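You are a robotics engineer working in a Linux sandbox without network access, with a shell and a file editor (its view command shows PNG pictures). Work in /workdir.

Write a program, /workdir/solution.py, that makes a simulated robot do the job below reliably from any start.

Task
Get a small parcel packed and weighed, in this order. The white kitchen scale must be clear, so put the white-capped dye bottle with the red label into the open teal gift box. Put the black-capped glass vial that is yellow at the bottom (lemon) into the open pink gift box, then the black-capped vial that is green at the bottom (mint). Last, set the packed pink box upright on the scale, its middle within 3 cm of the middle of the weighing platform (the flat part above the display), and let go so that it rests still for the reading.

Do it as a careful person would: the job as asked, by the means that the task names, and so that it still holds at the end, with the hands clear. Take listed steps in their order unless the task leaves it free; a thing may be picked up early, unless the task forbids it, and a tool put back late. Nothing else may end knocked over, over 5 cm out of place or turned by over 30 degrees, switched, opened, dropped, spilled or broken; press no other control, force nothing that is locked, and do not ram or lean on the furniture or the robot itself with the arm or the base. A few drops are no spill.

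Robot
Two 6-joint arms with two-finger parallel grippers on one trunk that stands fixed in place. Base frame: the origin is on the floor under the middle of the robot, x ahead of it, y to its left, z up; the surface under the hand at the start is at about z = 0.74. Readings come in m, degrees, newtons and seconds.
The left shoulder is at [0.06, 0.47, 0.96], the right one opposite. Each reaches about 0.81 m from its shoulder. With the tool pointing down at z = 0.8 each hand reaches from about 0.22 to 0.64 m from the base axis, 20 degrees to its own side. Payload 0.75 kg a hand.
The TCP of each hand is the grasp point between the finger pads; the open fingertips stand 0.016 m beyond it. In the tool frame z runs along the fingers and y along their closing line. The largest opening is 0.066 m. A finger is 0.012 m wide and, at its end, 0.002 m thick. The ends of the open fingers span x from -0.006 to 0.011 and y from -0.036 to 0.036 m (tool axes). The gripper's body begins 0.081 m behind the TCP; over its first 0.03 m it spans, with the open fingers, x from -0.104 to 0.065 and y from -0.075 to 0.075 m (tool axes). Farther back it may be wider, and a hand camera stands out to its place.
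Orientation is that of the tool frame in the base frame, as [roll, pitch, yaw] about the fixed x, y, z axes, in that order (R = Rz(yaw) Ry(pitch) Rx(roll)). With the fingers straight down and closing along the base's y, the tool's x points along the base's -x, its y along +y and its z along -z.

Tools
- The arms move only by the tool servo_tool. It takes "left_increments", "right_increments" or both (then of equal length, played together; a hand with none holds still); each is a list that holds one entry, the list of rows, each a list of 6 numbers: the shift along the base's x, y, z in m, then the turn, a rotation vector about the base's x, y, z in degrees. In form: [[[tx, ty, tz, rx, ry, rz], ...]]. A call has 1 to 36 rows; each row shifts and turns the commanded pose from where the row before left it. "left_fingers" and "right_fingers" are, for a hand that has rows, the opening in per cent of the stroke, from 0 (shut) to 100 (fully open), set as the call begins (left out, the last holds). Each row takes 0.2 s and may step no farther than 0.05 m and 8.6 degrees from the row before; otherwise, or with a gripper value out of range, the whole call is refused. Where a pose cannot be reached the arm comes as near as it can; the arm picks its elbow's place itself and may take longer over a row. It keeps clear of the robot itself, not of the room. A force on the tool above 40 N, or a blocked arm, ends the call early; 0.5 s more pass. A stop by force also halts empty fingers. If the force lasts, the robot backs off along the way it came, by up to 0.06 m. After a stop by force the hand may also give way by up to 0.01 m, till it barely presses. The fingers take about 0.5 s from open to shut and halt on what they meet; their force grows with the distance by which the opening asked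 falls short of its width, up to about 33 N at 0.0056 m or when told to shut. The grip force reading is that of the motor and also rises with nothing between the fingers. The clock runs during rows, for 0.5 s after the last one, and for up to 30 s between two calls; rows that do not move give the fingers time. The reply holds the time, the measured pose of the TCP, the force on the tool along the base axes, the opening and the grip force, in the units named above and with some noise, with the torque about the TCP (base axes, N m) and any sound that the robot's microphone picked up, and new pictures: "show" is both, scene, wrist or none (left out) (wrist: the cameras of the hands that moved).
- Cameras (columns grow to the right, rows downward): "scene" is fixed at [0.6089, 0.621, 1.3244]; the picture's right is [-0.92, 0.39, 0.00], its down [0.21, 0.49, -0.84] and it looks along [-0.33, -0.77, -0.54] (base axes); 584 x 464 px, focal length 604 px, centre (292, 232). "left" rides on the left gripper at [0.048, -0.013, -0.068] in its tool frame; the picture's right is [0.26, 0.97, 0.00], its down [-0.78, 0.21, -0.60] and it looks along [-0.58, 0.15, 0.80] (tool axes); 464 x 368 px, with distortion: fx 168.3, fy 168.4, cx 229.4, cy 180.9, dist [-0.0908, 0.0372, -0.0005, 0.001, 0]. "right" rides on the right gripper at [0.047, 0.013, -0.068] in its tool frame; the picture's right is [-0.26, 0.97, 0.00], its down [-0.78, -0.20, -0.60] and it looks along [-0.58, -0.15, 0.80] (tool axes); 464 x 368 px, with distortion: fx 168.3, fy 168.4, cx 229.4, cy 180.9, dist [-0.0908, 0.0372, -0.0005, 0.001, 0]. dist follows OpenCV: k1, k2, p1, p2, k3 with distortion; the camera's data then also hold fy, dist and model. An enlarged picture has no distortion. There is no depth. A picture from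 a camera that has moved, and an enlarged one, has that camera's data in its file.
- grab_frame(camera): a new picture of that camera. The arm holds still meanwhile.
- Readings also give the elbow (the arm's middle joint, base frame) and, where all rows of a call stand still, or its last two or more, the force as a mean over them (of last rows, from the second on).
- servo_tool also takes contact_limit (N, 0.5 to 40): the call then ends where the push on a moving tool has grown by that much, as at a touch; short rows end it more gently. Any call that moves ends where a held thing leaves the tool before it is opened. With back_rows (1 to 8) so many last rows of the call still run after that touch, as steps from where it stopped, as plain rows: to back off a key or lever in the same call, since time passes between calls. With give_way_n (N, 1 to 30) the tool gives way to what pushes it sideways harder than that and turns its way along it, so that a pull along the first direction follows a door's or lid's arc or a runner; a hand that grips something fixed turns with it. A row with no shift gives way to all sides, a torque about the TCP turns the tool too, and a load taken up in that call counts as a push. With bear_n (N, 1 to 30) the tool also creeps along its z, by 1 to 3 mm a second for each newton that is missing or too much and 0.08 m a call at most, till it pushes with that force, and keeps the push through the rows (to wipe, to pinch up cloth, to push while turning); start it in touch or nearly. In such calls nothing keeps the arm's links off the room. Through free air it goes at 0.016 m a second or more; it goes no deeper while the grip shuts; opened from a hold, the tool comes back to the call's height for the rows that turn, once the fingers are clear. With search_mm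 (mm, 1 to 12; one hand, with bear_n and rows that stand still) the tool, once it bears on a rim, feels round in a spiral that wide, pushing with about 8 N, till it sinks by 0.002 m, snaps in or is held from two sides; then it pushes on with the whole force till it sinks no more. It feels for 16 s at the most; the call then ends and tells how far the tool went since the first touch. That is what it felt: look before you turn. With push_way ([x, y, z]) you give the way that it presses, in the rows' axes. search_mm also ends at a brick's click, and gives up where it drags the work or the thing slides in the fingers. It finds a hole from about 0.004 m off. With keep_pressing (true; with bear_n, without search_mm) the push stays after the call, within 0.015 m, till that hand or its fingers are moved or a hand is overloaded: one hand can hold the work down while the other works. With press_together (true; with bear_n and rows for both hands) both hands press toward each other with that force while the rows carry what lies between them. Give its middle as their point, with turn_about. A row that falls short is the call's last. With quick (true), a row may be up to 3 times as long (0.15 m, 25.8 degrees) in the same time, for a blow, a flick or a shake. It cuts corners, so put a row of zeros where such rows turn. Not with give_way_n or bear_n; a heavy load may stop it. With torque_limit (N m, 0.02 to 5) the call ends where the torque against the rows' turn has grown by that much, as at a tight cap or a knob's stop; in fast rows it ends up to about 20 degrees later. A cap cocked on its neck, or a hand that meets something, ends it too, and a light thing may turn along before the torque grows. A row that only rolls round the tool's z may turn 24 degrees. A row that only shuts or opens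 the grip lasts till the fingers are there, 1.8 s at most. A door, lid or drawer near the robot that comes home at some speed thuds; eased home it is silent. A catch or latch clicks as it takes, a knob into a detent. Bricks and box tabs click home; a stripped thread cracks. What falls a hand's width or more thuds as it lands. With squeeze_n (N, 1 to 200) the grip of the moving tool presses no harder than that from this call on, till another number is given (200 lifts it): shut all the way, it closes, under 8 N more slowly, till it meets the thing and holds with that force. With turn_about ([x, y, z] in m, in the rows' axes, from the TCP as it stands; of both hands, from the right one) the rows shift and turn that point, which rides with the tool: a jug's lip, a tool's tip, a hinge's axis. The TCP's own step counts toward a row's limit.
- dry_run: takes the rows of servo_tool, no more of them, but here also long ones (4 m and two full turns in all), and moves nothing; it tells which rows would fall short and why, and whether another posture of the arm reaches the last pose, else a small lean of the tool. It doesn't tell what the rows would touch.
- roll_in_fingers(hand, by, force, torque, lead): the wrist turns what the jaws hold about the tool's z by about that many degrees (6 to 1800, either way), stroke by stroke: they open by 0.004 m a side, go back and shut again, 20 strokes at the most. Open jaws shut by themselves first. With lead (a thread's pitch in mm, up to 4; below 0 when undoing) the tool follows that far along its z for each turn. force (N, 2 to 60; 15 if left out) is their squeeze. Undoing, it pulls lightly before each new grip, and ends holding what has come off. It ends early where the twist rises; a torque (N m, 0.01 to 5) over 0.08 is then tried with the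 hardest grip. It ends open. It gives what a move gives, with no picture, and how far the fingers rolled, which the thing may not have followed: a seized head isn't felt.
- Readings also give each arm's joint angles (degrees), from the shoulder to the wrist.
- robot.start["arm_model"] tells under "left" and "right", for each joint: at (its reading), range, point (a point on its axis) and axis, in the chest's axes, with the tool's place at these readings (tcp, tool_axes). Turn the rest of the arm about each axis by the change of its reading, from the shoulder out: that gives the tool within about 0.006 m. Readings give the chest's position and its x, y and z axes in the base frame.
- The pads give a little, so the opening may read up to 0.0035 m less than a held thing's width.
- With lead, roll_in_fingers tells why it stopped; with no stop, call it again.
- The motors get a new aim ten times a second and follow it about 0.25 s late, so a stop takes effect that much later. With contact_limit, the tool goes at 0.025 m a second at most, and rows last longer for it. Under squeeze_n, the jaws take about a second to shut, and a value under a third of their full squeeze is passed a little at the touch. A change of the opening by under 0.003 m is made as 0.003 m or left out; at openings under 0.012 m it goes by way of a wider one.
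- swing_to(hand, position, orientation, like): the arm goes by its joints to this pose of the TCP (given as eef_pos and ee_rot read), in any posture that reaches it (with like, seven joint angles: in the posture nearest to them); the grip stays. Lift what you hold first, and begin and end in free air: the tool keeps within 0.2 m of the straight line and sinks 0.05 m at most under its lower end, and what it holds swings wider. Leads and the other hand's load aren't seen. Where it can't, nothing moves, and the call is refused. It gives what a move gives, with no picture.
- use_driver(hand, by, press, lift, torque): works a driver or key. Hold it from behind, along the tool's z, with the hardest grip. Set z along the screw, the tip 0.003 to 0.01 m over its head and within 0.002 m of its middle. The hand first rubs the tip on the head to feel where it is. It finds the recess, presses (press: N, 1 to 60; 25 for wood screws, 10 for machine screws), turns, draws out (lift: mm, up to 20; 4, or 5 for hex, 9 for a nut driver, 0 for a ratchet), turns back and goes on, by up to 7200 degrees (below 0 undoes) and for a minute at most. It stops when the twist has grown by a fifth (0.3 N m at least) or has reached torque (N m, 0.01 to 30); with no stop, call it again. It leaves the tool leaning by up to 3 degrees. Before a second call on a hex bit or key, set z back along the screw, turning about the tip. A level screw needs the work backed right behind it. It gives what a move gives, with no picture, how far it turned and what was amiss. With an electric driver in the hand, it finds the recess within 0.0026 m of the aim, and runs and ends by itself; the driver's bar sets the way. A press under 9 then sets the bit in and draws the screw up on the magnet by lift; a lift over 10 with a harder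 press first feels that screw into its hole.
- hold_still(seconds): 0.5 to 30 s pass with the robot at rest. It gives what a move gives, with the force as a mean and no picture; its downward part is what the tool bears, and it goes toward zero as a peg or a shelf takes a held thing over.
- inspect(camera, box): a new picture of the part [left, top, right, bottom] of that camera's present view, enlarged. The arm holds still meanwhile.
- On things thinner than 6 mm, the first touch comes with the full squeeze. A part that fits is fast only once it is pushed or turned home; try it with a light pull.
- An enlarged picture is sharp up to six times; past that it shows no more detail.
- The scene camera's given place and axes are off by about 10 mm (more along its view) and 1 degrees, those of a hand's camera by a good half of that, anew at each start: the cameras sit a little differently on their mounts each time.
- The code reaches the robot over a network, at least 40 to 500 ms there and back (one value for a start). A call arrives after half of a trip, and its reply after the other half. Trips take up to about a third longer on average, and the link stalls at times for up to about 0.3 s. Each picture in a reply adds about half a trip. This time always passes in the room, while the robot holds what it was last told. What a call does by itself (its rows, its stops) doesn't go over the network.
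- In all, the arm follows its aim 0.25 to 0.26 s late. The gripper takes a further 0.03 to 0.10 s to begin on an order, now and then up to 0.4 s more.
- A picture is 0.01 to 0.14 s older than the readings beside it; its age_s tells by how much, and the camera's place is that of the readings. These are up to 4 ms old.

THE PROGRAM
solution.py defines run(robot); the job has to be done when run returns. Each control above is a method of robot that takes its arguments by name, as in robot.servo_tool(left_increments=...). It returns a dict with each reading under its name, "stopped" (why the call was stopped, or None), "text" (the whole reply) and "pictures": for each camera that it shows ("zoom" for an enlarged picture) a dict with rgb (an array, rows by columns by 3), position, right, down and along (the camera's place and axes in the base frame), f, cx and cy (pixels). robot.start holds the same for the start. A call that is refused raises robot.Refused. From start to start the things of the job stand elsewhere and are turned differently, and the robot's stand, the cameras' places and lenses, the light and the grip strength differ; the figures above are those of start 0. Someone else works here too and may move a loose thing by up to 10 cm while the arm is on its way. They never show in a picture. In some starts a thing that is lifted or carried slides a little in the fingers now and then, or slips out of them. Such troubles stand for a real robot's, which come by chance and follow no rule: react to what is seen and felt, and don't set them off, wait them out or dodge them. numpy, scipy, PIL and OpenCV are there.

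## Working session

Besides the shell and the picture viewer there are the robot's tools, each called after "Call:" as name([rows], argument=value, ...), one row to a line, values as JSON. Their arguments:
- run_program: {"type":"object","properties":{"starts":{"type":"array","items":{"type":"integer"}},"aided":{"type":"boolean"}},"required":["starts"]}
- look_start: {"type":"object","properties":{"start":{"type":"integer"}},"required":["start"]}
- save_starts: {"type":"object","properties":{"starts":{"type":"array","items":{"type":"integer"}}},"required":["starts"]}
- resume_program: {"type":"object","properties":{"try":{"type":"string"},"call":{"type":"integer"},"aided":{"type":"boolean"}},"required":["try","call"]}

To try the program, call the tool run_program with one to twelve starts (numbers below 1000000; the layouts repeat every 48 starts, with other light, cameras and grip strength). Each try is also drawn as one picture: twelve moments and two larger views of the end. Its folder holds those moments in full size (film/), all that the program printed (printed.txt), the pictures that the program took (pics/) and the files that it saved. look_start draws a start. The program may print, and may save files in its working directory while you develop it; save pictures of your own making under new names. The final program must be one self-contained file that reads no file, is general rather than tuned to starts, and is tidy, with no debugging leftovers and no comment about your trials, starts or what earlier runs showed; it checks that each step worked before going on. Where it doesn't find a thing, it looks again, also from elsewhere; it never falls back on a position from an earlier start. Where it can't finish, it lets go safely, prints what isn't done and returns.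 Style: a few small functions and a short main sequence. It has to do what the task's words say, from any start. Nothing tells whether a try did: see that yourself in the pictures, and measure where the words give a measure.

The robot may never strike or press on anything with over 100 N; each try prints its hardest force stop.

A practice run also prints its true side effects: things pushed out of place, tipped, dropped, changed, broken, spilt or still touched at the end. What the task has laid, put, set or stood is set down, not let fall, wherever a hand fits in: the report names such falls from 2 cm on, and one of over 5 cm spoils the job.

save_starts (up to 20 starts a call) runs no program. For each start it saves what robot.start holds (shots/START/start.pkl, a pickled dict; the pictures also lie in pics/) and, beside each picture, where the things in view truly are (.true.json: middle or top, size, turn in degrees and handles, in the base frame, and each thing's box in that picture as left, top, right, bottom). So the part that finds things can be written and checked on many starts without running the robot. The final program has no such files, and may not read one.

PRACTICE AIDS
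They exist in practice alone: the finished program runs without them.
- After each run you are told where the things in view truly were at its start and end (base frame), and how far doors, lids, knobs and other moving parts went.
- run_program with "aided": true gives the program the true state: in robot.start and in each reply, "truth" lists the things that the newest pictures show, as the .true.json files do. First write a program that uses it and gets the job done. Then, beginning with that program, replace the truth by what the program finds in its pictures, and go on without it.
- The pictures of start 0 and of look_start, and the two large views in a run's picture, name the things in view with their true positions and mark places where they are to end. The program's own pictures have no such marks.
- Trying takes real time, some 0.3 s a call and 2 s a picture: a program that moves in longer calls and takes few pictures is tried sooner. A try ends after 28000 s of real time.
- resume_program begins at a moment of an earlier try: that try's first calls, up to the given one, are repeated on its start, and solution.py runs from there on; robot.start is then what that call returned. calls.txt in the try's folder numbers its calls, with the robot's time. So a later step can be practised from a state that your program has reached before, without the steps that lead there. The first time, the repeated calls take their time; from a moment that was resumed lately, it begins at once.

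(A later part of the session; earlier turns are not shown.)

```bash
cd /workdir && ls && ls runs | tail -20 && grep -v ' fit ' runs/017_start80/dev.txt | cut -c1-170 | head -220
```

```text
__pycache__
a.txt
b.txt
build.sh
ds.py
ed.py
final.py
final_v1.py
final_v2.py
final_v3.py
head.py
maps.py
mkset.py
mont.py
ov.py
pics
replay.py
runs
sets
shots
solution.py
start0
stats.py
t1.py
t10.py
t11.py
t12.py
t13.py
t14.py
t15.py
t16.py
t17.py
t18.py
t19.py
t2.py
t20.py
t21.py
t22.py
t23.py
t24.py
t25.py
t26.py
t27.py
t28.py
t29.py
t3.py
t30.py
t31.py
t32.py
t33.py
t34.py
t35.py
t36.py
t37.py
t38.py
t39.py
t4.py
t40.py
t41.py
t42.py
t5.py
t6.py
t7.py
t8.py
t9.py
tab.py
tail.py
tail_mover.py
v
vis.py
016_start65
016_start66
016_start67
016_start68
016_start69
016_start70
016_start71
016_start72
017_start64
017_start72
017_start73
017_start74
017_start75
017_start76
017_start77
017_start78
017_start79
017_start80
017_start81
017_start82
[2]   mv l [-129.1  268.1  -22.8] 1d  -> [ 202.1  398.8 1007.1] F [10. -7.  4.] gap 0.066 t3 
[3]   mv r [ -78.8 -321.   -88.9] 1d  -> [ 200.5 -400.5 1007.4] F [11.  7.  5.] gap 0.066 t6 
[4]  search pink box 0.3 [0.8, 0.41, 0.41, 0.37] 0.7s
[4] SPOT scene pink box m0.95 s1.00 [ 0.317 -0.112  0.732] [ 2. -6. -7.]
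[4]  search teal box 0.3 [0.86, 0.86, 0.43, 0.41] 0.7s
[4] SPOT scene teal box m0.96 s1.00 [0.556 0.182 0.728] [  1.  -5. -11.]
[4]  search scale 0.3 [0.78, 0.51, 0.38, 0.38] 1.2s
[4] SPOT scene scale m0.97 s0.84 [0.352 0.136 0.737] [ 12. -14.  -3.]
[4]  search dye bottle 0.3 [0.7, 0.4, 0.4, 0.38] 0.6s
[5] SPOT scene dye bottle m0.93 s1.00 [0.367 0.138 0.754] [ 10. -12.   1.]
[5]  search lemon vial 0.3 [0.91, 0.68, 0.67, 0.47] 0.5s
[6] SPOT scene lemon vial m1.00 s1.00 [0.486 0.01  0.735] [ 6. -9. -3.]
[6]  search mint vial 0.3 [0.68, 0.67, 0.57, 0.47] 0.5s
[7] SPOT scene mint vial m1.00 s1.00 [ 0.424 -0.237  0.735] [ 3. -6. -4.]
[8]   mv r [129.5 240.5 -27.4] 32d  -> [ 324.4 -165.9  976.6] F [ -9. -12.  -3.] gap 0.066 t15 
[9] SPOT right pink box m0.94 s0.80 [ 0.313 -0.1    0.74 ] [0. 4. 0.]
[9] SPOT right scale m0.91 s0.59 [0.341 0.156 0.741] [1. 6. 1.]
[9] LEAN right [-1.4 -0.1  0. ] 1.7 mount [ 6.6 -2.  -9.3]
[10]   mv r [-124.4 -234.1   21.7] 32d  -> [ 205.8 -393.  1002.1] F [9. 6. 4.] gap 0.066 t19 
[11]   mv l [ 127.9 -238.8  -27.1] 32d  -> [324.6 165.5 974.9] F [-7. 12. -2.] gap 0.066 t21 
[12]  search pink box 0.12 [0.33, 0.32, 0.24, 0.08] 0.1s
[12]  search pink box 0.3 [0.65, 0.38, 0.33, 0.32] 0.7s
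[12] SPOT left pink box None
[12] SPOT left teal box m0.79 s0.66 [0.553 0.184 0.731] [-2. -1. -8.]
[12] SPOT left scale m0.98 s0.68 [0.332 0.134 0.744] [ -8. -16.   4.]
[12] LEAN left [3.1 1.9 0. ] 0.2 mount [-3.2  1.7  0.8]
[12] SPOT left pink box m0.96 s0.22 [ 0.325 -0.108  0.742] [11. -3.  3.]
[12] SPOT left teal box m0.80 s0.66 [0.558 0.198 0.736] [ 3. 10. -4.]
[12] SPOT left scale m0.98 s0.68 [0.337 0.148 0.743] [-3. -2.  3.]
[12] PLAN dye bottle left head-48 tilt12 1.0s
[13]   mv l [ 31.9  -0.8 -35.1] 19d  -> [357.7 161.4 942.1] F [-5.  4.  2.] gap 0.066 t26 
[14]   mv l [0. 0. 0.] 0d 78.78787878787878 -> [358.9 161.1 941.6] F [-1.  1.  2.] gap 0.0521 t27 
[15] SPOT left teal box m0.90 s0.47 [0.556 0.199 0.741] [ 1. 11.  1.]
[15] SPOT left scale m0.99 s0.62 [0.339 0.147 0.743] [-1. -3.  3.]
[16] SPOT left dye bottle m0.82 s1.00 [0.357 0.148 0.762] [-1. -2.  9.]
[16] PLAN dye bottle left head-48 tilt12 0.8s
[17]   mv l [ -1.1 -13.8  -1.8] 1d  -> [356.  150.4 938.3] F [-9.  8. -1.] gap 0.0521 t30 
[18]   mv l [  1.8  -3.1 -33.8] 0d  -> [361.4 145.2 909.9] F [ 2. -1.  7.] gap 0.0521 t31 
[19] SPOT left teal box m0.85 s0.42 [0.556 0.201 0.74 ] [ 1. 13.  0.]
[19] SPOT left scale m1.00 s0.49 [0.339 0.147 0.743] [-1. -3.  3.]
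[19] SPOT left dye bottle m0.78 s1.00 [0.357 0.148 0.761] [-2. -2.  7.]
[20]   mv l [ -4.3   1.5 -42. ] 1d  -> [356.5 148.6 868.2] F [ 2. -1.  6.] gap 0.0521 t33 
[21] SPOT left scale m0.99 s0.49 [0.34  0.148 0.743] [-0. -2.  3.]
[21] SPOT left dye bottle m0.81 s1.00 [0.358 0.149 0.761] [-1. -1.  7.]
[22]   mv l [  1.6  -1.  -30.3] 0d  -> [356.7 146.5 838.8] F [ 2. -2.  6.] gap 0.0521 t35 
[23] TRUTH moved dye bottle [0.358, 0.15, 0.792] -> [0.356, 0.149, 0.792] [0.758, 0.827] 1
[23]   mv l [0. 0. 0.] 0d 0.0 -> [356.6 146.7 837.3] F [ 4. -4.  8.] gap 0.0223 t37 
[23] GRIP dye bottle 0.0223 [3.  1.8 9.4]
[23] PLACE dye bottle 0.03 [0.541 0.205 0.821] head-18 fall 0
[24]   mv l [  0.    0.  130.5] 0d  -> [355.6 147.6 948.3] F [  1.  -0. -10.] gap 0.0223 t39 
[25]   mv l [161.7  66.1  -8.5] 30d  -> [515.4 210.9 951. ] F [-16.   8.  -4.] gap 0.0223 t41 
[26] SPOT left teal box m0.75 s0.72 [0.557 0.188 0.743] [ 1. -0.  3.]
[26] PLACE dye bottle 0.03 [0.542 0.192 0.824] head-18 fall 0
[27]   mv l [ 26.6 -18.5 -11.2] 2d  -> [541.4 193.3 939.6] F [-18.  10.  -4.] gap 0.0223 t43 
[28] SPOT left teal box m0.87 s0.59 [0.556 0.186 0.742] [ 1. -2.  3.]
[28] PLACE dye bottle 0.01 [0.541 0.191 0.823] head-18 fall 0
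[29]   mv l [   0.    -2.5 -101.6] 0d  -> [545.  191.2 842.8] F [ 4. -1.  5.] gap 0.0223 t46 
[30]   mv l [-3.6 -0.4 -6.8] 0d  -> [541.4 191.5 835.4] F [-1.  2.  4.] gap 0.0223 t47 
[31]   mv l [ 0.  0. -3.] 0d  -> [540.8 190.7 833.3] F [ 4. -1.  5.] gap 0.0223 t48 
[32]   mv l [ 0.  0. -3.] 0d  -> [540.9 190.6 830. ] F [ 4. -2.  5.] gap 0.0223 t49 
[33]   mv l [ 0.  0. -3.] 0d  -> [540.8 190.6 827.2] F [ 4. -2.  6.] gap 0.0223 t50 
[34]   mv l [ 0.  0. -3.] 0d  -> [540.5 190.6 824.2] F [ 3. -2.  6.] gap 0.0223 t51 
[35]   mv l [ 0.  0. -3.] 0d  -> [540.9 190.6 822.5] F [ 4. -2.  7.] gap 0.0223 t52 
[36]   mv l [ 0.  0. -3.] 0d  -> [541.5 189.8 822.4] F [ 0. -1.  9.] gap 0.0223 t53 
[36] TOUCH dye bottle [ 0.1 -1.  -0.6]
[37]   mv l [0. 0. 0.] 0d 61.06060606060606 -> [540.4 190.7 817.1] F [-7.  5.  4.] gap 0.0403 t54 
[38]   mv l [  0.    0.  150.7] 0d  -> [539.5 191.5 942.9] F [-0.  0. -9.] gap 0.0403 t56 
[39]   mv l [-21.7   7.5  -3.1] 3d  -> [521.  197.3 947.2] F [ 18. -11.   1.] gap 0.0403 t57 
[40] SPOT left teal box m0.81 s0.85 [0.554 0.189 0.742] [-0.  0.  3.]
[41] SPOT left dye bottle m0.89 s1.00 [0.539 0.19  0.748] [-1.  1.  9.]
[41] PLAN lemon vial left head-48 tilt24 2.2s
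[42]   mv l [ -73.7 -128.8   -7.4] 32d  -> [447.4  70.4 944. ] F [ 11. -10.   2.] gap 0.0403 t62 
[43]   mv l [0. 0. 0.] 0d 66.66666666666666 -> [447.4  69.3 944. ] F [ 12. -10.   2.] gap 0.0443 t64 
[44] SPOT left pink box m0.98 s0.46 [ 0.323 -0.115  0.745] [ 9. -9.  5.]
[44] SPOT left teal box m0.87 s0.50 [0.553 0.194 0.74 ] [-3.  7.  1.]
[45] SPOT left lemon vial m1.00 s1.00 [0.484 0.019 0.74 ] [ 4. -1.  2.]
[45] PLAN lemon vial left head-36 tilt28 1.4s
[46]   mv l [ 35.6 -49.5  -4.2] 14d  -> [481.8  22.4 949.1] F [-14.  15.  -4.] gap 0.0443 t68 
[47]   mv l [  1.2  -2.6 -82.2] 2d  -> [484.5  16.8 872.4] F [ 4. -3.  5.] gap 0.0443 t69 
[48] SPOT left lemon vial m0.97 s1.00 [0.48  0.018 0.738] [ 1. -2. -0.]
[49]   mv l [ -4.3   2.2 -42.3] 1d  -> [479.6  20.3 830.5] F [ 3. -2.  5.] gap 0.0443 t70 
[50] SPOT left lemon vial m0.99 s1.00 [0.481 0.019 0.74 ] [ 2. -1.  2.]
[51]   mv l [  1.4  -0.5 -28.3] 0d  -> [480.   18.1 801. ] F [ 2. -3.  6.] gap 0.0443 t72 
[52]   mv l [0. 0. 0.] 0d 0.0 -> [480.   18.2 800.1] F [-4.  6.  5.] gap 0.0189 t73 
[52] GRIP lemon vial 0.0189 [3.1 1.9 7.9]
[52] PLACE lemon vial 0.46 [ 0.325 -0.103  0.808] head-56 fall 0
[53]   mv l [  0.    0.  167.7] 0d  -> [479.3  18.4 936.9] F [-1. -0. -9.] gap 0.0189 t76 
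[54]   mv l [-193.9  -62.5    2.9] 20d  -> [286.7 -43.4 951.9] F [  7. -13.  -2.] gap 0.0189 t79 
[55] SPOT left pink box m0.93 s0.72 [ 0.314 -0.106  0.745] [ 0. -1.  5.]
[55] PLACE lemon vial 0.41 [ 0.32  -0.101  0.809] head-56 fall 0
[56]   mv l [ 33.7 -57.4 -12.1] 1d  -> [317.3 -99.7 954.3] F [ 1. -2. -0.] gap 0.0 t82 stopped in row 4 (left hand): the held thing left the tool; the commanded pose is n
[56] PRINT Trying again: the lemon vial has slipped out
[57] SPOT left pink box m0.99 s0.59 [ 0.31  -0.106  0.745] [-4. -2.  5.]
[57]  search lemon vial 0.12 [0.47, 0.46, 0.19] 0.1s
[59]  search lemon vial 0.12 [0.49, 0.46, 0.34] 0.5s
[62]  search lemon vial 0.3 [0.48, 0.41, 0.4, 0.32] 0.4s
[65]  search lemon vial 0.3 [0.6, 0.55, 0.5, 0.36] 3.3s
[68] SPOT left lemon vial None
[69] SPOT scene pink box m0.95 s1.00 [ 0.32  -0.1    0.741] [5. 5. 1.]
[70]  search lemon vial 0.12 [0.37, 0.31, 0.29, 0.26] 0.1s
[73]  search lemon vial 0.12 [0.61, 0.45, 0.35, 0.3] 0.6s
[76]  search lemon vial 0.3 [0.48, 0.48, 0.46, 0.42] 0.5s
[79]  search lemon vial 0.3 [0.6, 0.57, 0.56, 0.54] 5.0s
[82] SPOT scene lemon vial None
[83]   mv l [ 13.1  36.1 -14.5] 59d  -> [328.6 -63.7 947.1] F [-15.  22.  -5.] gap 0.0 t108 
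[84]   mv l [ 1.8  0.1 -7.3] 4d  -> [331.6 -63.  917.9] F [ 17. -25.   1.] gap 0.0 t109 
[85]   mv l [-1.2 -0.6 21.9] 3d  -> [331.8 -63.7 940.1] F [ 14. -22.   2.] gap 0.0 t110 
[86] SPOT left pink box m0.78 s0.83 [ 0.315 -0.108  0.746] [ 2. -4.  6.]
[87]  search lemon vial 0.12 [0.5, 0.47, 0.4, 0.22] 0.1s
[89]  search lemon vial 0.12 [0.5, 0.48, 0.48, 0.37] 0.7s
[92]  search lemon vial 0.3 [0.7, 0.58, 0.44, 0.42] 0.3s
[94]  search lemon vial 0.3 [0.59, 0.58, 0.57, 0.55] 2.8s
[97] SPOT left lemon vial None
[98]   mv l [-25.1 -10.9  -0.1] 50d  -> [306.8 -74.3 953.8] F [-5. 15. -6.] gap 0.0 t122 
[99]   mv l [ -0.1  -0.3 -13.8] 5d  -> [304.9 -75.1 949.2] F [-8. 19. -2.] gap 0.0 t124 
[100]   mv l [-23.2 -10.5  -9.4] 51d  -> [283.7 -84.  938.3] F [-7. 24. -5.] gap 0.0 t127 
[101] SPOT left pink box m0.91 s0.69 [ 0.309 -0.105  0.741] [-4. -2.  2.]
[102]  search lemon vial 0.12 [0.48, 0.44, 0.42, 0.31] 0.1s
[105]  search lemon vial 0.12 [0.56, 0.49, 0.47, 0.43] 0.7s
[107] SPOT left lemon vial m0.80 s0.72 [ 0.318 -0.087  0.758] LYING [-7.  1.  4.]
[107] PLAN mint vial right head36 tilt0 1.0s
[108]   mv l [-83.7 484.   61.5] 27d  -> [ 200.4  395.9 1006. ] F [ 8. -5.  3.] gap 0.0 t136 
[109]   mv r [222.  170.1 -63.8] 36d  -> [ 423.1 -226.5  933.8] F [-15. -10.  -4.] gap 0.066 t139 
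[110]   mv r [0. 0. 0.] 0d 66.66666666666666 -> [ 423.5 -226.3  934. ] F [-9. -6. -1.] gap 0.044 t140 
[111] SPOT right pink box m0.90 s0.57 [ 0.318 -0.106  0.739] [ 3. -0. -1.]
[112] SPOT right mint vial m0.89 s1.00 [ 0.424 -0.231  0.739] [ 4. -1.  0.]
[112] PLAN mint vial right head36 tilt0 0.9s
[113]   mv r [  2.2  -2.4 -70.2] 1d  -> [ 427.  -226.   869.2] F [4. 4. 7.] gap 0.044 t143 
[115] SPOT right mint vial m0.92 s1.00 [ 0.423 -0.23   0.739] [ 3. -0.  0.]
[116]   mv r [ -2.   -2.4 -40.7] 0d  -> [ 424.9 -229.7  828. ] F [3. 3. 6.] gap 0.044 t145 
[117] SPOT right mint vial m0.98 s1.00 [ 0.422 -0.23   0.738] [ 2.  0. -1.]
[118]   mv r [ -0.3   1.6 -30.6] 1d  -> [ 426.2 -229.5  796.8] F [4. 2. 5.] gap 0.044 t147 
[119] TRUTH moved mint vial [0.42, -0.23, 0.768] -> [0.421, -0.232, 0.768] [0.739, 0.797] 5
[119]   mv r [0. 0. 0.] 0d 0.0 -> [ 425.1 -229.5  795. ] F [-6. -4.  5.] gap 0.0192 t148 
[119] GRIP mint vial 0.0192 [2.5 1.4 7.7]
[119] PLACE mint vial 0.07 [ 0.299 -0.116  0.802] head36 fall 0
[120]   mv r [  0.    0.  171.3] 0d  -> [ 422.6 -228.3  947.3] F [ -1.  -2. -10.] gap 0.0192 t151 
[121]   mv r [-123.4  112.6   -9. ] 3d  -> [ 302.4 -117.4  944.6] F [ 5.  7. -1.] gap 0.0192 t153 
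[122] SPOT right pink box m1.00 s0.62 [ 0.315 -0.104  0.741] [1. 0. 2.]
[123]  search lemon vial 0.12 [0.4, 0.38, 0.35, 0.16] 0.1s
[126]  search lemon vial 0.12 [0.46, 0.43, 0.42, 0.41] 0.7s
[129] SPOT right lemon vial m0.55 s0.88 [ 0.328 -0.086  0.756] LYING [4. 3. 2.]
[129] PLACE mint vial 0.04 [ 0.303 -0.11   0.804] head46 fall 0
[130]   mv r [   0.3    7.3 -126.8] 10d  -> [ 302.5 -108.4  833.3] F [2. 4. 6.] gap 0.0192 t160 
[131]   mv r [  0.2  -1.7 -15.5] 2d  -> [ 300.6 -111.3  815.9] F [-2. -4.  5.] gap 0.0192 t161 
[132]   mv r [ 0.  0. -3.] 0d  -> [ 300.  -112.4  811.2] F [-6. -7.  3.] gap 0.0192 t162 
[133]   mv r [ 0.  0. -3.] 0d  -> [ 300.3 -112.   809. ] F [-4. -6.  4.] gap 0.0192 t163 
[134]   mv r [ 0.  0. -3.] 0d  -> [ 300.6 -111.8  807. ] F [-4. -4.  4.] gap 0.0192 t164 
[135]   mv r [ 0.  0. -3.] 0d  -> [ 301.1 -111.2  804. ] F [-1. -3.  5.] gap 0.0192 t165 
[136]   mv r [ 0.  0. -3.] 0d  -> [ 301.4 -111.   801. ] F [-2. -1.  6.] gap 0.0192 t166 
[137]   mv r [ 0.  0. -3.] 0d  -> [ 301.6 -110.6  799. ] F [-1. -3.  7.] gap 0.0192 t167 
[138]   mv r [ 0.  0. -3.] 0d  -> [ 302.5 -109.8  798.8] F [-0.  2. 11.] gap 0.0192 t168 
[138] TOUCH mint vial [-0.2  0.3 -4. ]
[139] TRUTH moved mint vial [0.3, -0.113, 0.772] -> [0.298, -0.111, 0.772] [0.744, 0.799] 0
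[139]   mv r [0. 0. 0.] 0d 56.36363636363636 -> [ 302.8 -109.4  799. ] F [2. 5. 2.] gap 0.0372 t170 
[140]   mv r [  0.    0.  167.3] 0d  -> [ 300.  -111.7  943.7] F [-1. -2. -9.] gap 0.0372 t172 
[141] SPOT right pink box m1.00 s0.71 [ 0.317 -0.103  0.742] [2. 0. 2.]
[142] SPOT right mint vial m0.97 s1.00 [ 0.302 -0.11   0.742] [ 4.  1. -1.]
[142] CARRY 0.889
[142] CARRY 0.889
[142] CARRY 0.888
[142] CARRY 0.889
[142] CARRY 0.889
[142] CARRY 0.889
[142] CARRY 0.889
[142] CARRY 0.889
[142] CARRY 0.889
[142] CARRY 0.889
[142] CARRY 0.889
[142] CARRY 0.89
[142] CARRY 0.89
[142] CARRY 0.888
[142] CARRY 0.889
[142] CARRY 0.889
[142] CARRY 0.89
[142] CARRY 0.888
[142] PLAN pink box left head-60 tilt28 0.2s
[143]   mv r [-100.  -288.3   54.6] 46d  -> [ 205.6 -395.  1018.2] F [10.  8.  4.] gap 0.0372 t176 
[144]   mv l [ 221.  -234.6  -66.2] 81d  -> [420.  164.2 936.7] F [-14.  12.  -3.] gap 0.0 t180 
[145]   mv l [ 1.4 -2.9  3.1] 4d  -> [421.6 161.  925. ] F [ 17. -13.   0.] gap 0.0 t181 
[146]   mv l [-0.2  0.3 14.8] 2d  -> [422.3 160.4 939.6] F [ 15. -13.   1.] gap 0.0 t182 
[147] SPOT left teal box m0.86 s0.99 [0.553 0.194 0.742] [-1.  5.  2.]
[147] SPOT left scale m0.83 s0.75 [0.341 0.144 0.742] [ 1. -6.  2.]
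[148]   mv l [ -78.5 -182.1    0.2] 34d  -> [342.3 -17.8 951.8] F [-7. 14.  0.] gap 0.0 t185 
[149]   mv l [  1.5  -3.9 -12. ] 4d  -> [342.2 -24.3 940.5] F [-10.  15.  -2.] gap 0.0 t186 
[150]   mv l [0. 0. 0.] 0d 51.515151515151516 -> [342.6 -24.4 939.9] F [-10.  15.  -1.] gap 0.0341 t187 
[151] SPOT left pink box m0.94 s0.68 [ 0.317 -0.108  0.746] [ 3. -4.  6.]
[151] CARRY 0.888
[151] CARRY 0.888
[151] CARRY 0.889
[151] CARRY 0.888
[151] CARRY 0.889
[151] PLAN pink box left head-56 tilt28 0.1s
[152]   mv l [ 29.1 -46.2  -0.1] 3d  -> [371.9 -69.5 938.6] F [-10.  19.  -3.] gap 0.0341 t188 
[153]   mv l [ -0.2  -1.1 -34.2] 0d  -> [374.3 -72.2 910. ] F [ 2. -4.  6.] gap 0.0341 t190 
[154] SPOT left pink box m1.00 s0.52 [ 0.314 -0.108  0.746] [-0. -4.  6.]
[155]   mv l [ -6.3   1.5 -40.3] 0d  -> [368.5 -70.2 870.6] F [ 3. -3.  6.] gap 0.0341 t191 
[157] SPOT scene pink box m0.95 s0.77 [ 0.319 -0.1    0.741] [4. 5. 1.]
[158]   mv l [ -0.5  -0.5 -30.9] 0d  -> [367.1 -70.4 839.2] F [ 2. -4.  5.] gap 0.0341 t193 
[159]   mv l [0. 0. 0.] 0d 0.0 -> [367.1 -70.4 838.5] F [ 1. -1.  6.] gap 0.0019 t195 
[159] GRIP pink box 0.0019 [2.7 0.6 9. ]
[159] PLACE pink box 0.15 [0.424 0.151 0.853] head-86 fall 0
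[159] CARRY 0.888
[160]   mv l [ 0.   0.  77.7] 0d  -> [364.2 -66.5 879.9] F [  0.   0. -11.] gap 0.0019 t198 
[161]   mv l [ 59.6 217.3   8.3] 30d  -> [425.9 145.2 906.7] F [ 14. -10.  -6.] gap 0.0019 t205 
[162]   mv l [ -2.1   5.6 -18.5] 4d  -> [422.5 152.5 890.3] F [16. -8. -4.] gap 0.0019 t207 
[163] SPOT left teal box m0.74 s0.45 [0.561 0.198 0.741] [ 6. 10.  2.]
[164] SPOT scene scale m1.00 s0.39 [0.348 0.152 0.74 ] [ 8.  2. -0.]
[164] PLACE pink box 0.12 [0.424 0.151 0.853] head-86 fall 0
[165]   mv l [  1.3  -1.7 -10.1] 1d  -> [424.6 151.7 886.5] F [11. -5. -1.] gap 0.0019 t209 
[166]   mv l [-0.8 -0.9 -8.3] 1d  -> [423.5 149.5 886.2] F [ 6. -2.  3.] gap 0.0019 t210 
[167]   mv l [ 0.3  1.3 -8. ] 1d  -> [421.8 149.9 878.3] F [-9.  5.  1.] gap 0.0019 t211 
[168]   mv l [ 0.  0. -3.] 0d  -> [421.6 149.8 875. ] F [-5.  4.  3.] gap 0.0019 t212 
[169]   mv l [ 0.  0. -3.] 0d  -> [422.2 149.4 874.2] F [-2.  1.  4.] gap 0.0019 t213 
[170]   mv l [ 0.  0. -3.] 0d  -> [423.1 149.3 871.4] F [1. 0. 4.] gap 0.0019 t214 
[171]   mv l [ 0.  0. -3.] 0d  -> [423.4 149.  869.3] F [0. 0. 5.] gap 0.0019 t215 
[172]   mv l [ 0.  0. -3.] 0d  -> [423.7 148.9 866.5] F [ 2. -2.  6.] gap 0.0019 t216 
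[173]   mv l [ 0.  0. -3.] 0d  -> [423.  149.2 862.6] F [ 3. -2.  5.] gap 0.0019 t217 
[174]   mv l [ 0.  0. -3.] 0d  -> [423.4 149.  860.3] F [ 3. -2.  4.] gap 0.0019 t218 
[175]   mv l [ 0.  0. -3.] 0d  -> [423.7 148.7 859.8] F [ 1. -2.  8.] gap 0.0019 t219 
```

```bash
cd /workdir && sed -n 1,420p final.py
```

```text
"""Packs a parcel and sets it on the kitchen scale.

Things are found by fitting their outlines to the edges in a picture. Each of them is then moved in the
same way: plan a grip and a place with room for the hand, close in by eye, carry, set down by touch, check.
"""
from contextlib import suppress
from dataclasses import dataclass
from functools import cache, partial

import cv2
import numpy as np
from scipy.spatial.transform import Rotation

UP = np.array([0.0, 0.0, 1.0])
TABLE = 0.74
WORK_MIDDLE, WORK_HALF = np.array([0.49, 0.0, TABLE]), np.array([0.3, 0.42])
NEARBY = np.array([0.12, 0.12])
STAND_FRONT, STAND_TOP = 0.18, 0.83
TRAVEL_HEIGHT = 0.94
TILTS = range(0, 49, 4)
TRIES = 9

STROKE = 0.066
ARM_LENGTH, HAND_LENGTH = 0.606, 0.2
EASY_STRETCH, FULL_STRETCH = 0.566, 0.58
PAD = np.array([0.003, 0.0, 0.008])
LENS = np.array([0.048, 0.0, -0.068])
# A finger's cross-sections in the tool frame: z, lowest x, highest x, thickness.
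FINGER = np.array([[16, -2, 8, 3], [-20, -16, 16, 18], [-32, -21, 18, 21], [-46, -28, 27, 23], [-68, -24, 20, 23]]) / 1000
# Opposite corners of the rail, the top plate, the camera and the housing.
HAND_BLOCKS = np.array([[[-25, -75, -72], [15, 75, -72]], [[-35, -50, -92], [30, 50, -92]],
                        [[39, -25, -90], [62, 25, -70]], [[-102, -21, -95], [-62, 21, -95]]]) / 1000

PINK, TEAL, PALE, WHITE, DARK, GLASS, UNRED, ANY = range(8)


class Setback(Exception):
    """Something went wrong that a new try may put right."""


class Impasse(Exception):
    """The job can't go on."""


# ---------------------------------------------------------------- geometry

def turn(axis, degrees):
    return Rotation.from_rotvec(np.multiply(axis, degrees), degrees=True).as_matrix()


def twist(start, end):
    """The rotation vector, in degrees, that turns one orientation into another."""
    return Rotation.from_matrix(end @ start.T).as_rotvec(degrees=True)


def length(v):
    return np.linalg.norm(v, axis=-1)


def unit(v):
    return v / (length(v)[..., None] + 1e-12)


def level(v):
    return v * [1.0, 1.0, 0.0]


def bearing(v):
    return np.degrees(np.arctan2(v[..., 1], v[..., 0]))


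def ramp(v, zero, one):
    return np.clip((v - zero) / (one - zero), 0, 1)


def grid(low, high, step):
    ticks = [np.linspace(a, b, int(np.ceil(abs(b - a) / step - 1e-6)) + 1) for a, b in zip(low, high)]
    return np.stack(np.meshgrid(*ticks), -1).reshape(-1, 3)


def ring(radius, height, angles):
    angles = np.asarray(angles, float)
    return np.c_[radius * np.cos(angles), radius * np.sin(angles), np.full(len(angles), height)]


def tool_axes(heading, tilt, bank=0):
    """Fingers down, leaning by tilt toward the heading and by bank to its side."""
    return turn(UP, heading) @ turn([1, 0, 0], bank) @ turn([0, -1, 0], tilt) @ np.diag([-1.0, 1.0, -1.0])


def heading_of(R):
    return bearing(R[:, 1]) - 90


def pinch(value, fine, limit):
    """A cost that starts where a value stops being fine, and is 1 at its limit."""
    return np.maximum((value - fine) / (limit - fine), 0) ** 4


@dataclass
class Pose:
    p: np.ndarray
    R: np.ndarray

    def out(self, points):
        return np.asarray(points) @ self.R.T + self.p

    def into(self, points):
        return (np.asarray(points) - self.p) @ self.R

    def __mul__(self, other):
        return Pose(self.out(other.p), self.R @ other.R)

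    def inverse(self):
        return Pose(-self.p @ self.R, self.R.T)

    def shifted(self, by):
        return Pose(self.p + by, self.R)

    def at_height(self, z):
        return self.shifted((z - self.p[2]) * UP)

    def plumb(self):
        """The same place and heading of a tool, with the fingers straight down."""
        return Pose(self.p, tool_axes(heading_of(self.R), 0))

    def backed_off(self):
        """A pose at travel height from which the hand's camera sees where the fingers will be."""
        return self.shifted(self.R[:, 2] * (TRAVEL_HEIGHT - self.p[2]) / min(self.R[2, 2], -0.8)).at_height(TRAVEL_HEIGHT)


# ---------------------------------------------------------------- pictures

def colour_cast(picture):
    """The tint of a picture's grey surfaces, as a factor for each channel."""
    rgb = cv2.blur(picture["rgb"], (3, 3)).reshape(-1, 3) + 6.0
    tint = rgb / rgb[:, 1:2]
    grey = (length(np.log(tint)) < 0.25) & (rgb[:, 1] > 70) & (rgb.max(1) < 245)
    return np.median(tint[grey], 0) if grey.mean() > 0.02 else np.ones(3)


class View:
    """A picture with its corrected camera, and a map for each kind of surface."""

    def __init__(self, picture, correction, cast):
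        self.picture = picture
        self.eye = correction.out(picture["position"])
        self.axes = np.array([picture["right"], picture["down"], picture["along"]]) @ correction.R.T
        self.rgb = (cv2.GaussianBlur(picture["rgb"].astype(np.float32), (0, 0), 0.8) + 6) / cast.astype(np.float32)
        r, g, b = np.moveaxis(self.rgb, 2, 0)
        warm, blue, light = np.log(r / g), np.log(b / g), np.maximum(r, g)
        pink = ramp(warm, .2, .35) * ramp(warm, 1.2, .9) * ramp(blue + .08 * warm, .06, .14) * ramp(light, 30, 45)
        teal = ramp(warm, -.2, -.45) * ramp(abs(blue), .4, .25)
        grey = ramp(np.hypot(warm, blue), .5, .25)
        self.tone = np.sqrt(self.rgb)
        self.maps = np.stack([pink - teal, teal - pink, grey * ramp(light, 25, 45), grey * ramp(light, 60, 100),
                              -1.5 * np.log(light), -1.5 * np.log(np.maximum(r - .8 * g, 0) + 12), -3 * warm, np.log(g)], -1)
        self.clear = np.zeros(r.shape, np.uint8)
        self.uncover()

    def uncover(self):
        self.clear[2:-2, 2:-2] = 1

    def cover(self, points):
        """Marks what lies behind the hull of these points as hidden."""
        points = points[unit(points - self.eye) @ self.axes[2] > 0.35]
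        if len(points) > 2:
            hull = cv2.convexHull(self.project(points).astype(np.int32))
            cv2.fillConvexPoly(self.clear, hull, 0)
            cv2.polylines(self.clear, [hull], True, 0, 5)

    def project(self, points):
        c = self.picture
        q = (np.asarray(points) - self.eye) @ self.axes.T
        x, y = np.moveaxis(np.clip(q[..., :2] / np.maximum(q[..., 2:], 1e-4), -4, 4), -1, 0)
        if "dist" in c:
            k1, k2, p1, p2, _ = c["dist"]
            rr = x * x + y * y
            k = 1 + rr * (k1 + rr * k2)
            x, y = x * k + 2 * p1 * x * y + p2 * (rr + 2 * x * x), y * k + p1 * (rr + 2 * y * y) + 2 * p2 * x * y
        return np.stack([c["cx"] + c["f"] * x, c["cy"] + c.get("fy", c["f"]) * y], -1) - 0.5

    def pixels_per_metre(self, points):
        return self.picture["f"] / np.maximum((points - self.eye) @ self.axes[2], 0.6 * length(points - self.eye))

    def index(self, uv):
        h, w = self.clear.shape
        return np.clip(uv[..., 1] + .5, 0, h - 1).astype(int), np.clip(uv[..., 0] + .5, 0, w - 1).astype(int)

    def colours(self, points):
        """The colours at those of the points that can be seen, or None if they are too few."""
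        at = self.index(self.project(points))
        seen = self.clear[at] > 0
        return self.rgb[at][seen] if seen.mean() > 0.3 else None

    def colour(self, points):
        colours = self.colours(points)
        return None if colours is None else np.median(colours, 0)

    def across(self, edges, pose):
        """Middles of the projected segments, and unit normals toward the surface that they bound."""
        a, b = self.project(pose.out(edges[:, :3])), self.project(pose.out(edges[:, 3:6]))
        along = unit(b - a)
        return (a + b) / 2, np.stack([along[..., 1], -along[..., 0]], -1)

    def contrast(self, uv, step, kind):
        """How much more a surface shows just inside than just outside, and whether both places can be seen."""
        inner, outer = self.index(uv + step), self.index(uv - step)
        seen = self.clear[inner] & self.clear[outer]
        more = np.clip(self.maps[inner + (kind,)] - self.maps[outer + (kind,)], -1, 1) * seen
        return np.where(kind == ANY, abs(more), more), seen


def path(points, kind):
    """Segments along the points; seen from the camera, the surface `kind` lies on their left."""
    return np.c_[points[:-1], points[1:], np.full(len(points) - 1, kind)]


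def line(a, b, kind, n):
    return path(np.linspace(a, b, n + 1), kind)


def best_place(view, edges, places, R, margin):
    """The score and the pose of the place at which these edges agree best with the picture."""
    uv, normal = view.across(edges, Pose(places[:, None], R))
    width = np.maximum(margin * view.pixels_per_metre(Pose(places.mean(0), R).out(edges[:, :3])), 1.5)
    contrast, seen = view.contrast(uv, normal * width[:, None], edges[:, 6].astype(int))
    score = contrast.sum(1) / (0.5 * seen.sum(1) + 0.5 * len(edges))
    return score.max(), Pose(places[score.argmax()], R)


def find_edges(view, edges, pose, reach, width):
    """For each segment: the nearest fitting edge in the picture, its normal, its strength, and whether it's in view."""
    uv, normal = view.across(edges, pose)
    offsets = np.linspace(-1, 1, 2 * int(2 * min(reach.max(), 40)) + 1)
    probe = uv[:, None] + offsets[:, None] * (normal * reach[:, None])[:, None]
    kind = edges[:, 6:].astype(int)
    step = (normal * width[:, None])[:, None]
    fits, seen = view.contrast(probe, step, kind)
    pale_on_pale = (kind == PALE) * view.maps[view.index(probe + step) + (PALE,)]
    fits = np.maximum(fits, seen * np.where(kind == ANY, 1, 0.35 * pale_on_pale))
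    inner, outer = (cv2.remap(view.tone, (probe + side * normal[:, None]).astype(np.float32), None, cv2.INTER_LINEAR)
                    for side in (1, -1))
    sharp = length(inner - outer)
    best = np.arange(len(edges)), (sharp * ramp(fits, 0.1, 0.5) * (1 - 0.5 * offsets ** 2)).argmax(1)
    return probe[best], normal, ramp(sharp[best], 0.25, 0.8) * ramp(fits[best], 0.15, 0.5), seen[:, len(offsets) // 2]


@dataclass
class Fit:
    pose: Pose
    match: float
    seen: float
    spread: np.ndarray
    marks: bool | None = None  # whether the thing's own marks show; None where they are out of sight

    @property
    def worth(self):
        return self.match * np.sqrt(self.seen)


def refine(view, outline, start, slack, reach):
    """Moves a pose till the outline lies on the picture's edges. slack: likely shifts (m) and turns (degrees)."""
    def moved(x):
        return Pose(start.p + x[:3] * slack[:3], turn(x[3:], slack[3:]) @ start.R)

    x = np.zeros(6)
    for stage in range(6):
        edges = outline(moved(x).into(view.eye))
        zoom = np.maximum(view.pixels_per_metre(moved(x).out(edges[:, :3])), view.pixels_per_metre(start.p))
        span = np.geomspace(np.maximum(reach * zoom, 3.0), 2.5, 6)[stage]
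        target, normal, strength, seen = find_edges(view, edges, moved(x), span, np.maximum(0.3 * reach * zoom, 2.0))
        for _ in range(3):
            miss, *nudged = (((target - view.across(edges, moved(x + d))[0]) * normal).sum(1)
                             for d in 1e-3 * np.eye(7, 6, -1))
            slope = (miss - nudged) / 1e-3
            weighted = slope * strength / (1 + (miss / (0.35 * span)) ** 2) ** 2 / (1 + 0.2 * span) ** 2
            doubt = np.linalg.inv(weighted @ slope.T + np.eye(6))
            x = x + doubt @ (weighted @ miss - x)
    match = (strength * seen * ramp(abs(miss) / np.maximum(0.0006 * zoom, 1), 2.0, 1.0)).sum() / max(seen.sum(), 1)
    return Fit(moved(x), match, seen.mean(), np.sqrt(np.diag(doubt)) * slack)


# ---------------------------------------------------------------- things

class Thing:
    """A thing's frame has its origin in the middle of its foot. pose is where it was last seen."""
    margin, slack = 0.008, np.array([0.012, 0.012, 0.006, 1.5, 1.5, 8])
    look_alikes = (0,)

    def __init__(self, name):
        self.name, self.pose, self.contents = name, None, []

    def seen_at(self, pose):
        self.pose = pose

    def middle(self, pose=None):
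        return (pose or self.pose).out(self.height / 2 * UP)

    def stance(self, R):
        """The resting pose nearest to an orientation, from the point on the ground under the thing's middle."""
        return Pose(np.zeros(3), turn(UP, bearing(R[:, 0])))

    def searches(self):
        """Sets of stances in which to look for the thing, each with the margin (m) by which its edges may be off."""
        yield [self.stance(turn(UP, angle)) for angle in range(0, self.symmetry, 10)], self.margin

    def inset(self, points):
        """How far inside the thing's footprint the points lie."""
        beyond = abs(self.pose.into(points)[..., :2]) - self.half
        return -length(np.maximum(beyond, 0)) - np.minimum(beyond.max(-1), 0)

    def aside(self, points):
        return -self.inset(points)

    def distance(self, points, hollow):
        """How far the points are from the thing, below zero within it; or, if it's hollow, from its walls."""
        aside, above = self.aside(points), self.pose.into(points)[..., 2] - self.height
        aside = abs(aside) if hollow else aside
        return np.hypot(np.maximum(aside, 0), np.maximum(above, 0)) + np.minimum(np.maximum(aside, above), 0)

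    def grasp(self, point, R):
        """The tool's pose for a grip at a point of the thing, with the fingertips kept off the ground."""
        tool = Pose(self.pose.out(point) - R @ PAD, R)
        spare = tool.out(hand_points(self.opening))[:, 2].min() - self.pose.out(self.surface())[:, 2].min()
        return tool.shifted(max(0.003 - spare, 0) * UP)


class Scale(Thing):
    """Its x axis points away from the display."""
    half, height = np.array([0.11, 0.085]), 0.018
    pan, button = np.array([0.018, 0.0, 0.018]), np.array([-0.086, -0.055, 0.0])
    symmetry, look_alikes = 180, (0, 180)

    def outline(self, eye):
        (x, y), z, c = self.half, self.height, 0.015
        sides = [([x, c - y], [x, y - c]), ([x - c, y], [c - x, y]), ([-x, y - c], [-x, c - y]), ([c - x, -y], [x - c, -y])]
        facing = np.array([eye[0] - x, eye[1] - y, -eye[0] - x, -eye[1] - y]) > 0
        rim = [line([*a, z - 0.005 * near], [*b, z - 0.005 * near], WHITE, 14) for (a, b), near in zip(sides, facing)]
        button = path(ring(0.009, z, np.linspace(0, 2 * np.pi, 11)) + self.button, DARK)
        display = [line([-0.074, -0.027, z], [-0.074, 0.027, z], DARK, 5), line([-0.097, 0.027, z], [-0.097, -0.027, z], DARK, 5)]
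        return np.vstack(rim + display + [button])

    def shows(self, view, pose):
        """Whether the button and the display, as far as they are in sight, are dark on a white top."""
        angles, strip = np.arange(12) * np.pi / 6, grid([0, -0.022, 0], [0.008, 0.022, 0], 0.004)
        marks = [(ring(0.005, 0, angles) + self.button, ring(0.014, 0, angles) + self.button, 0.75),
                 (strip - [0.087, 0, 0], strip - [0.068, 0, 0], 0.92)]
        verdicts = []
        for mark, beside, darker in marks:
            mark, beside = (view.colour(pose.out(part + self.height * UP)) for part in (mark, beside))
            if mark is not None and beside is not None:
                verdicts.append(mark[0] < darker * beside[0] and beside[0] < 1.5 * beside[1])
        return all(verdicts) if verdicts else None

    def spots(self):
        return self.pose.out([self.pan]), 0.0

    def bears(self, box):
        """Whether the box stands upright on the middle of the platform."""
        return length(level(box.pose.p - self.pose.out(self.pan))) < 0.018 and box.pose.R[2, 2] > 0.99


class Box(Thing):
    half, height, floor = np.array([0.0655, 0.0655]), 0.097, 0.004
    corners = half[0] * np.array([[1, -1, 0], [1, 1, 0], [-1, 1, 0], [-1, -1, 0]])
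    walls = list(zip(corners, np.roll(corners, -1, 0)))
    symmetry = 90
    width, opening = 0.002, 0.034
    pace, droop = 0.007, 0.012

    def __init__(self, name, colour):
        super().__init__(name)
        self.colour = colour

    def seen_at(self, pose):
        """Takes the box to have turned as little as its looks allow, and its contents to have gone along."""
        if self.pose:
            quarters = round(bearing(self.pose.R.T @ pose.R[:, 0]) / 90)
            pose = Pose(pose.p, pose.R @ turn(UP, -90 * quarters))
        for thing in self.contents:
            thing.pose = pose * self.pose.inverse() * thing.pose
        self.pose = pose

    def outline(self, eye):
        facing = np.array([eye[0], eye[1], -eye[0], -eye[1]]) > self.half[0] + 0.06 * (eye[2] - self.height)
        top, parts = self.height * UP, []
        for i, (a, b) in enumerate(self.walls):
            parts.append(line(a + top, b + top, PALE, 14))
            if facing[i]:
                parts += [line(b + top, a + top, self.colour, 6), line(a, b, self.colour, 6)]
                if not facing[i - 1]:
                    parts.append(line(a + top, a, self.colour, 6))
                if not facing[(i + 1) % 4]:
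                    parts.append(line(b, b + top, self.colour, 6))
        return np.vstack(parts)

    def shows(self, view, pose):
        """Whether the outer walls have the box's colour."""
        eye = pose.into(view.eye)
        points = [a + (b - a) * along + height * UP for a, b in self.walls if unit(eye - a) @ unit(a + b) > 0.12
                  for along in (0.12, 0.22, 0.32, 0.68, 0.78, 0.88) for height in (0.025, 0.05, 0.075)]
        at = view.index(view.project(pose.out(np.reshape(points, (-1, 3)))))
        if view.clear[at].sum() > 7:
            return bool(np.average(view.maps[at + (self.colour,)] > 0.3, weights=view.clear[at]) > 0.4)

    def surface(self):
        return np.vstack([np.linspace(a, b, 10) + z * UP for a, b in self.walls for z in (0, self.height)])

    def screens(self, eye, point):
        """The walls whose planes lie between the eye and a point."""
        eye, point = self.pose.into([eye, point])
        return [self.pose.out(grid(a, b + self.height * UP, 0.015)) for a, b in self.walls
                if ((eye - a) @ (a + b)) * ((point - a) @ (a + b)) < 0]

    def grips(self):
        """Sets of like grips, each as a point in the thing's frame, the tool's orientation and a cost."""
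        for a, b in self.walls:
            point, along = (a + b) / 2 + (self.height - 0.013) * UP, bearing(self.pose.R @ (b - a))
            yield from ([(point, tool_axes(along + back, tilt), 0)] for back in (0, 180) for tilt in TILTS)
```

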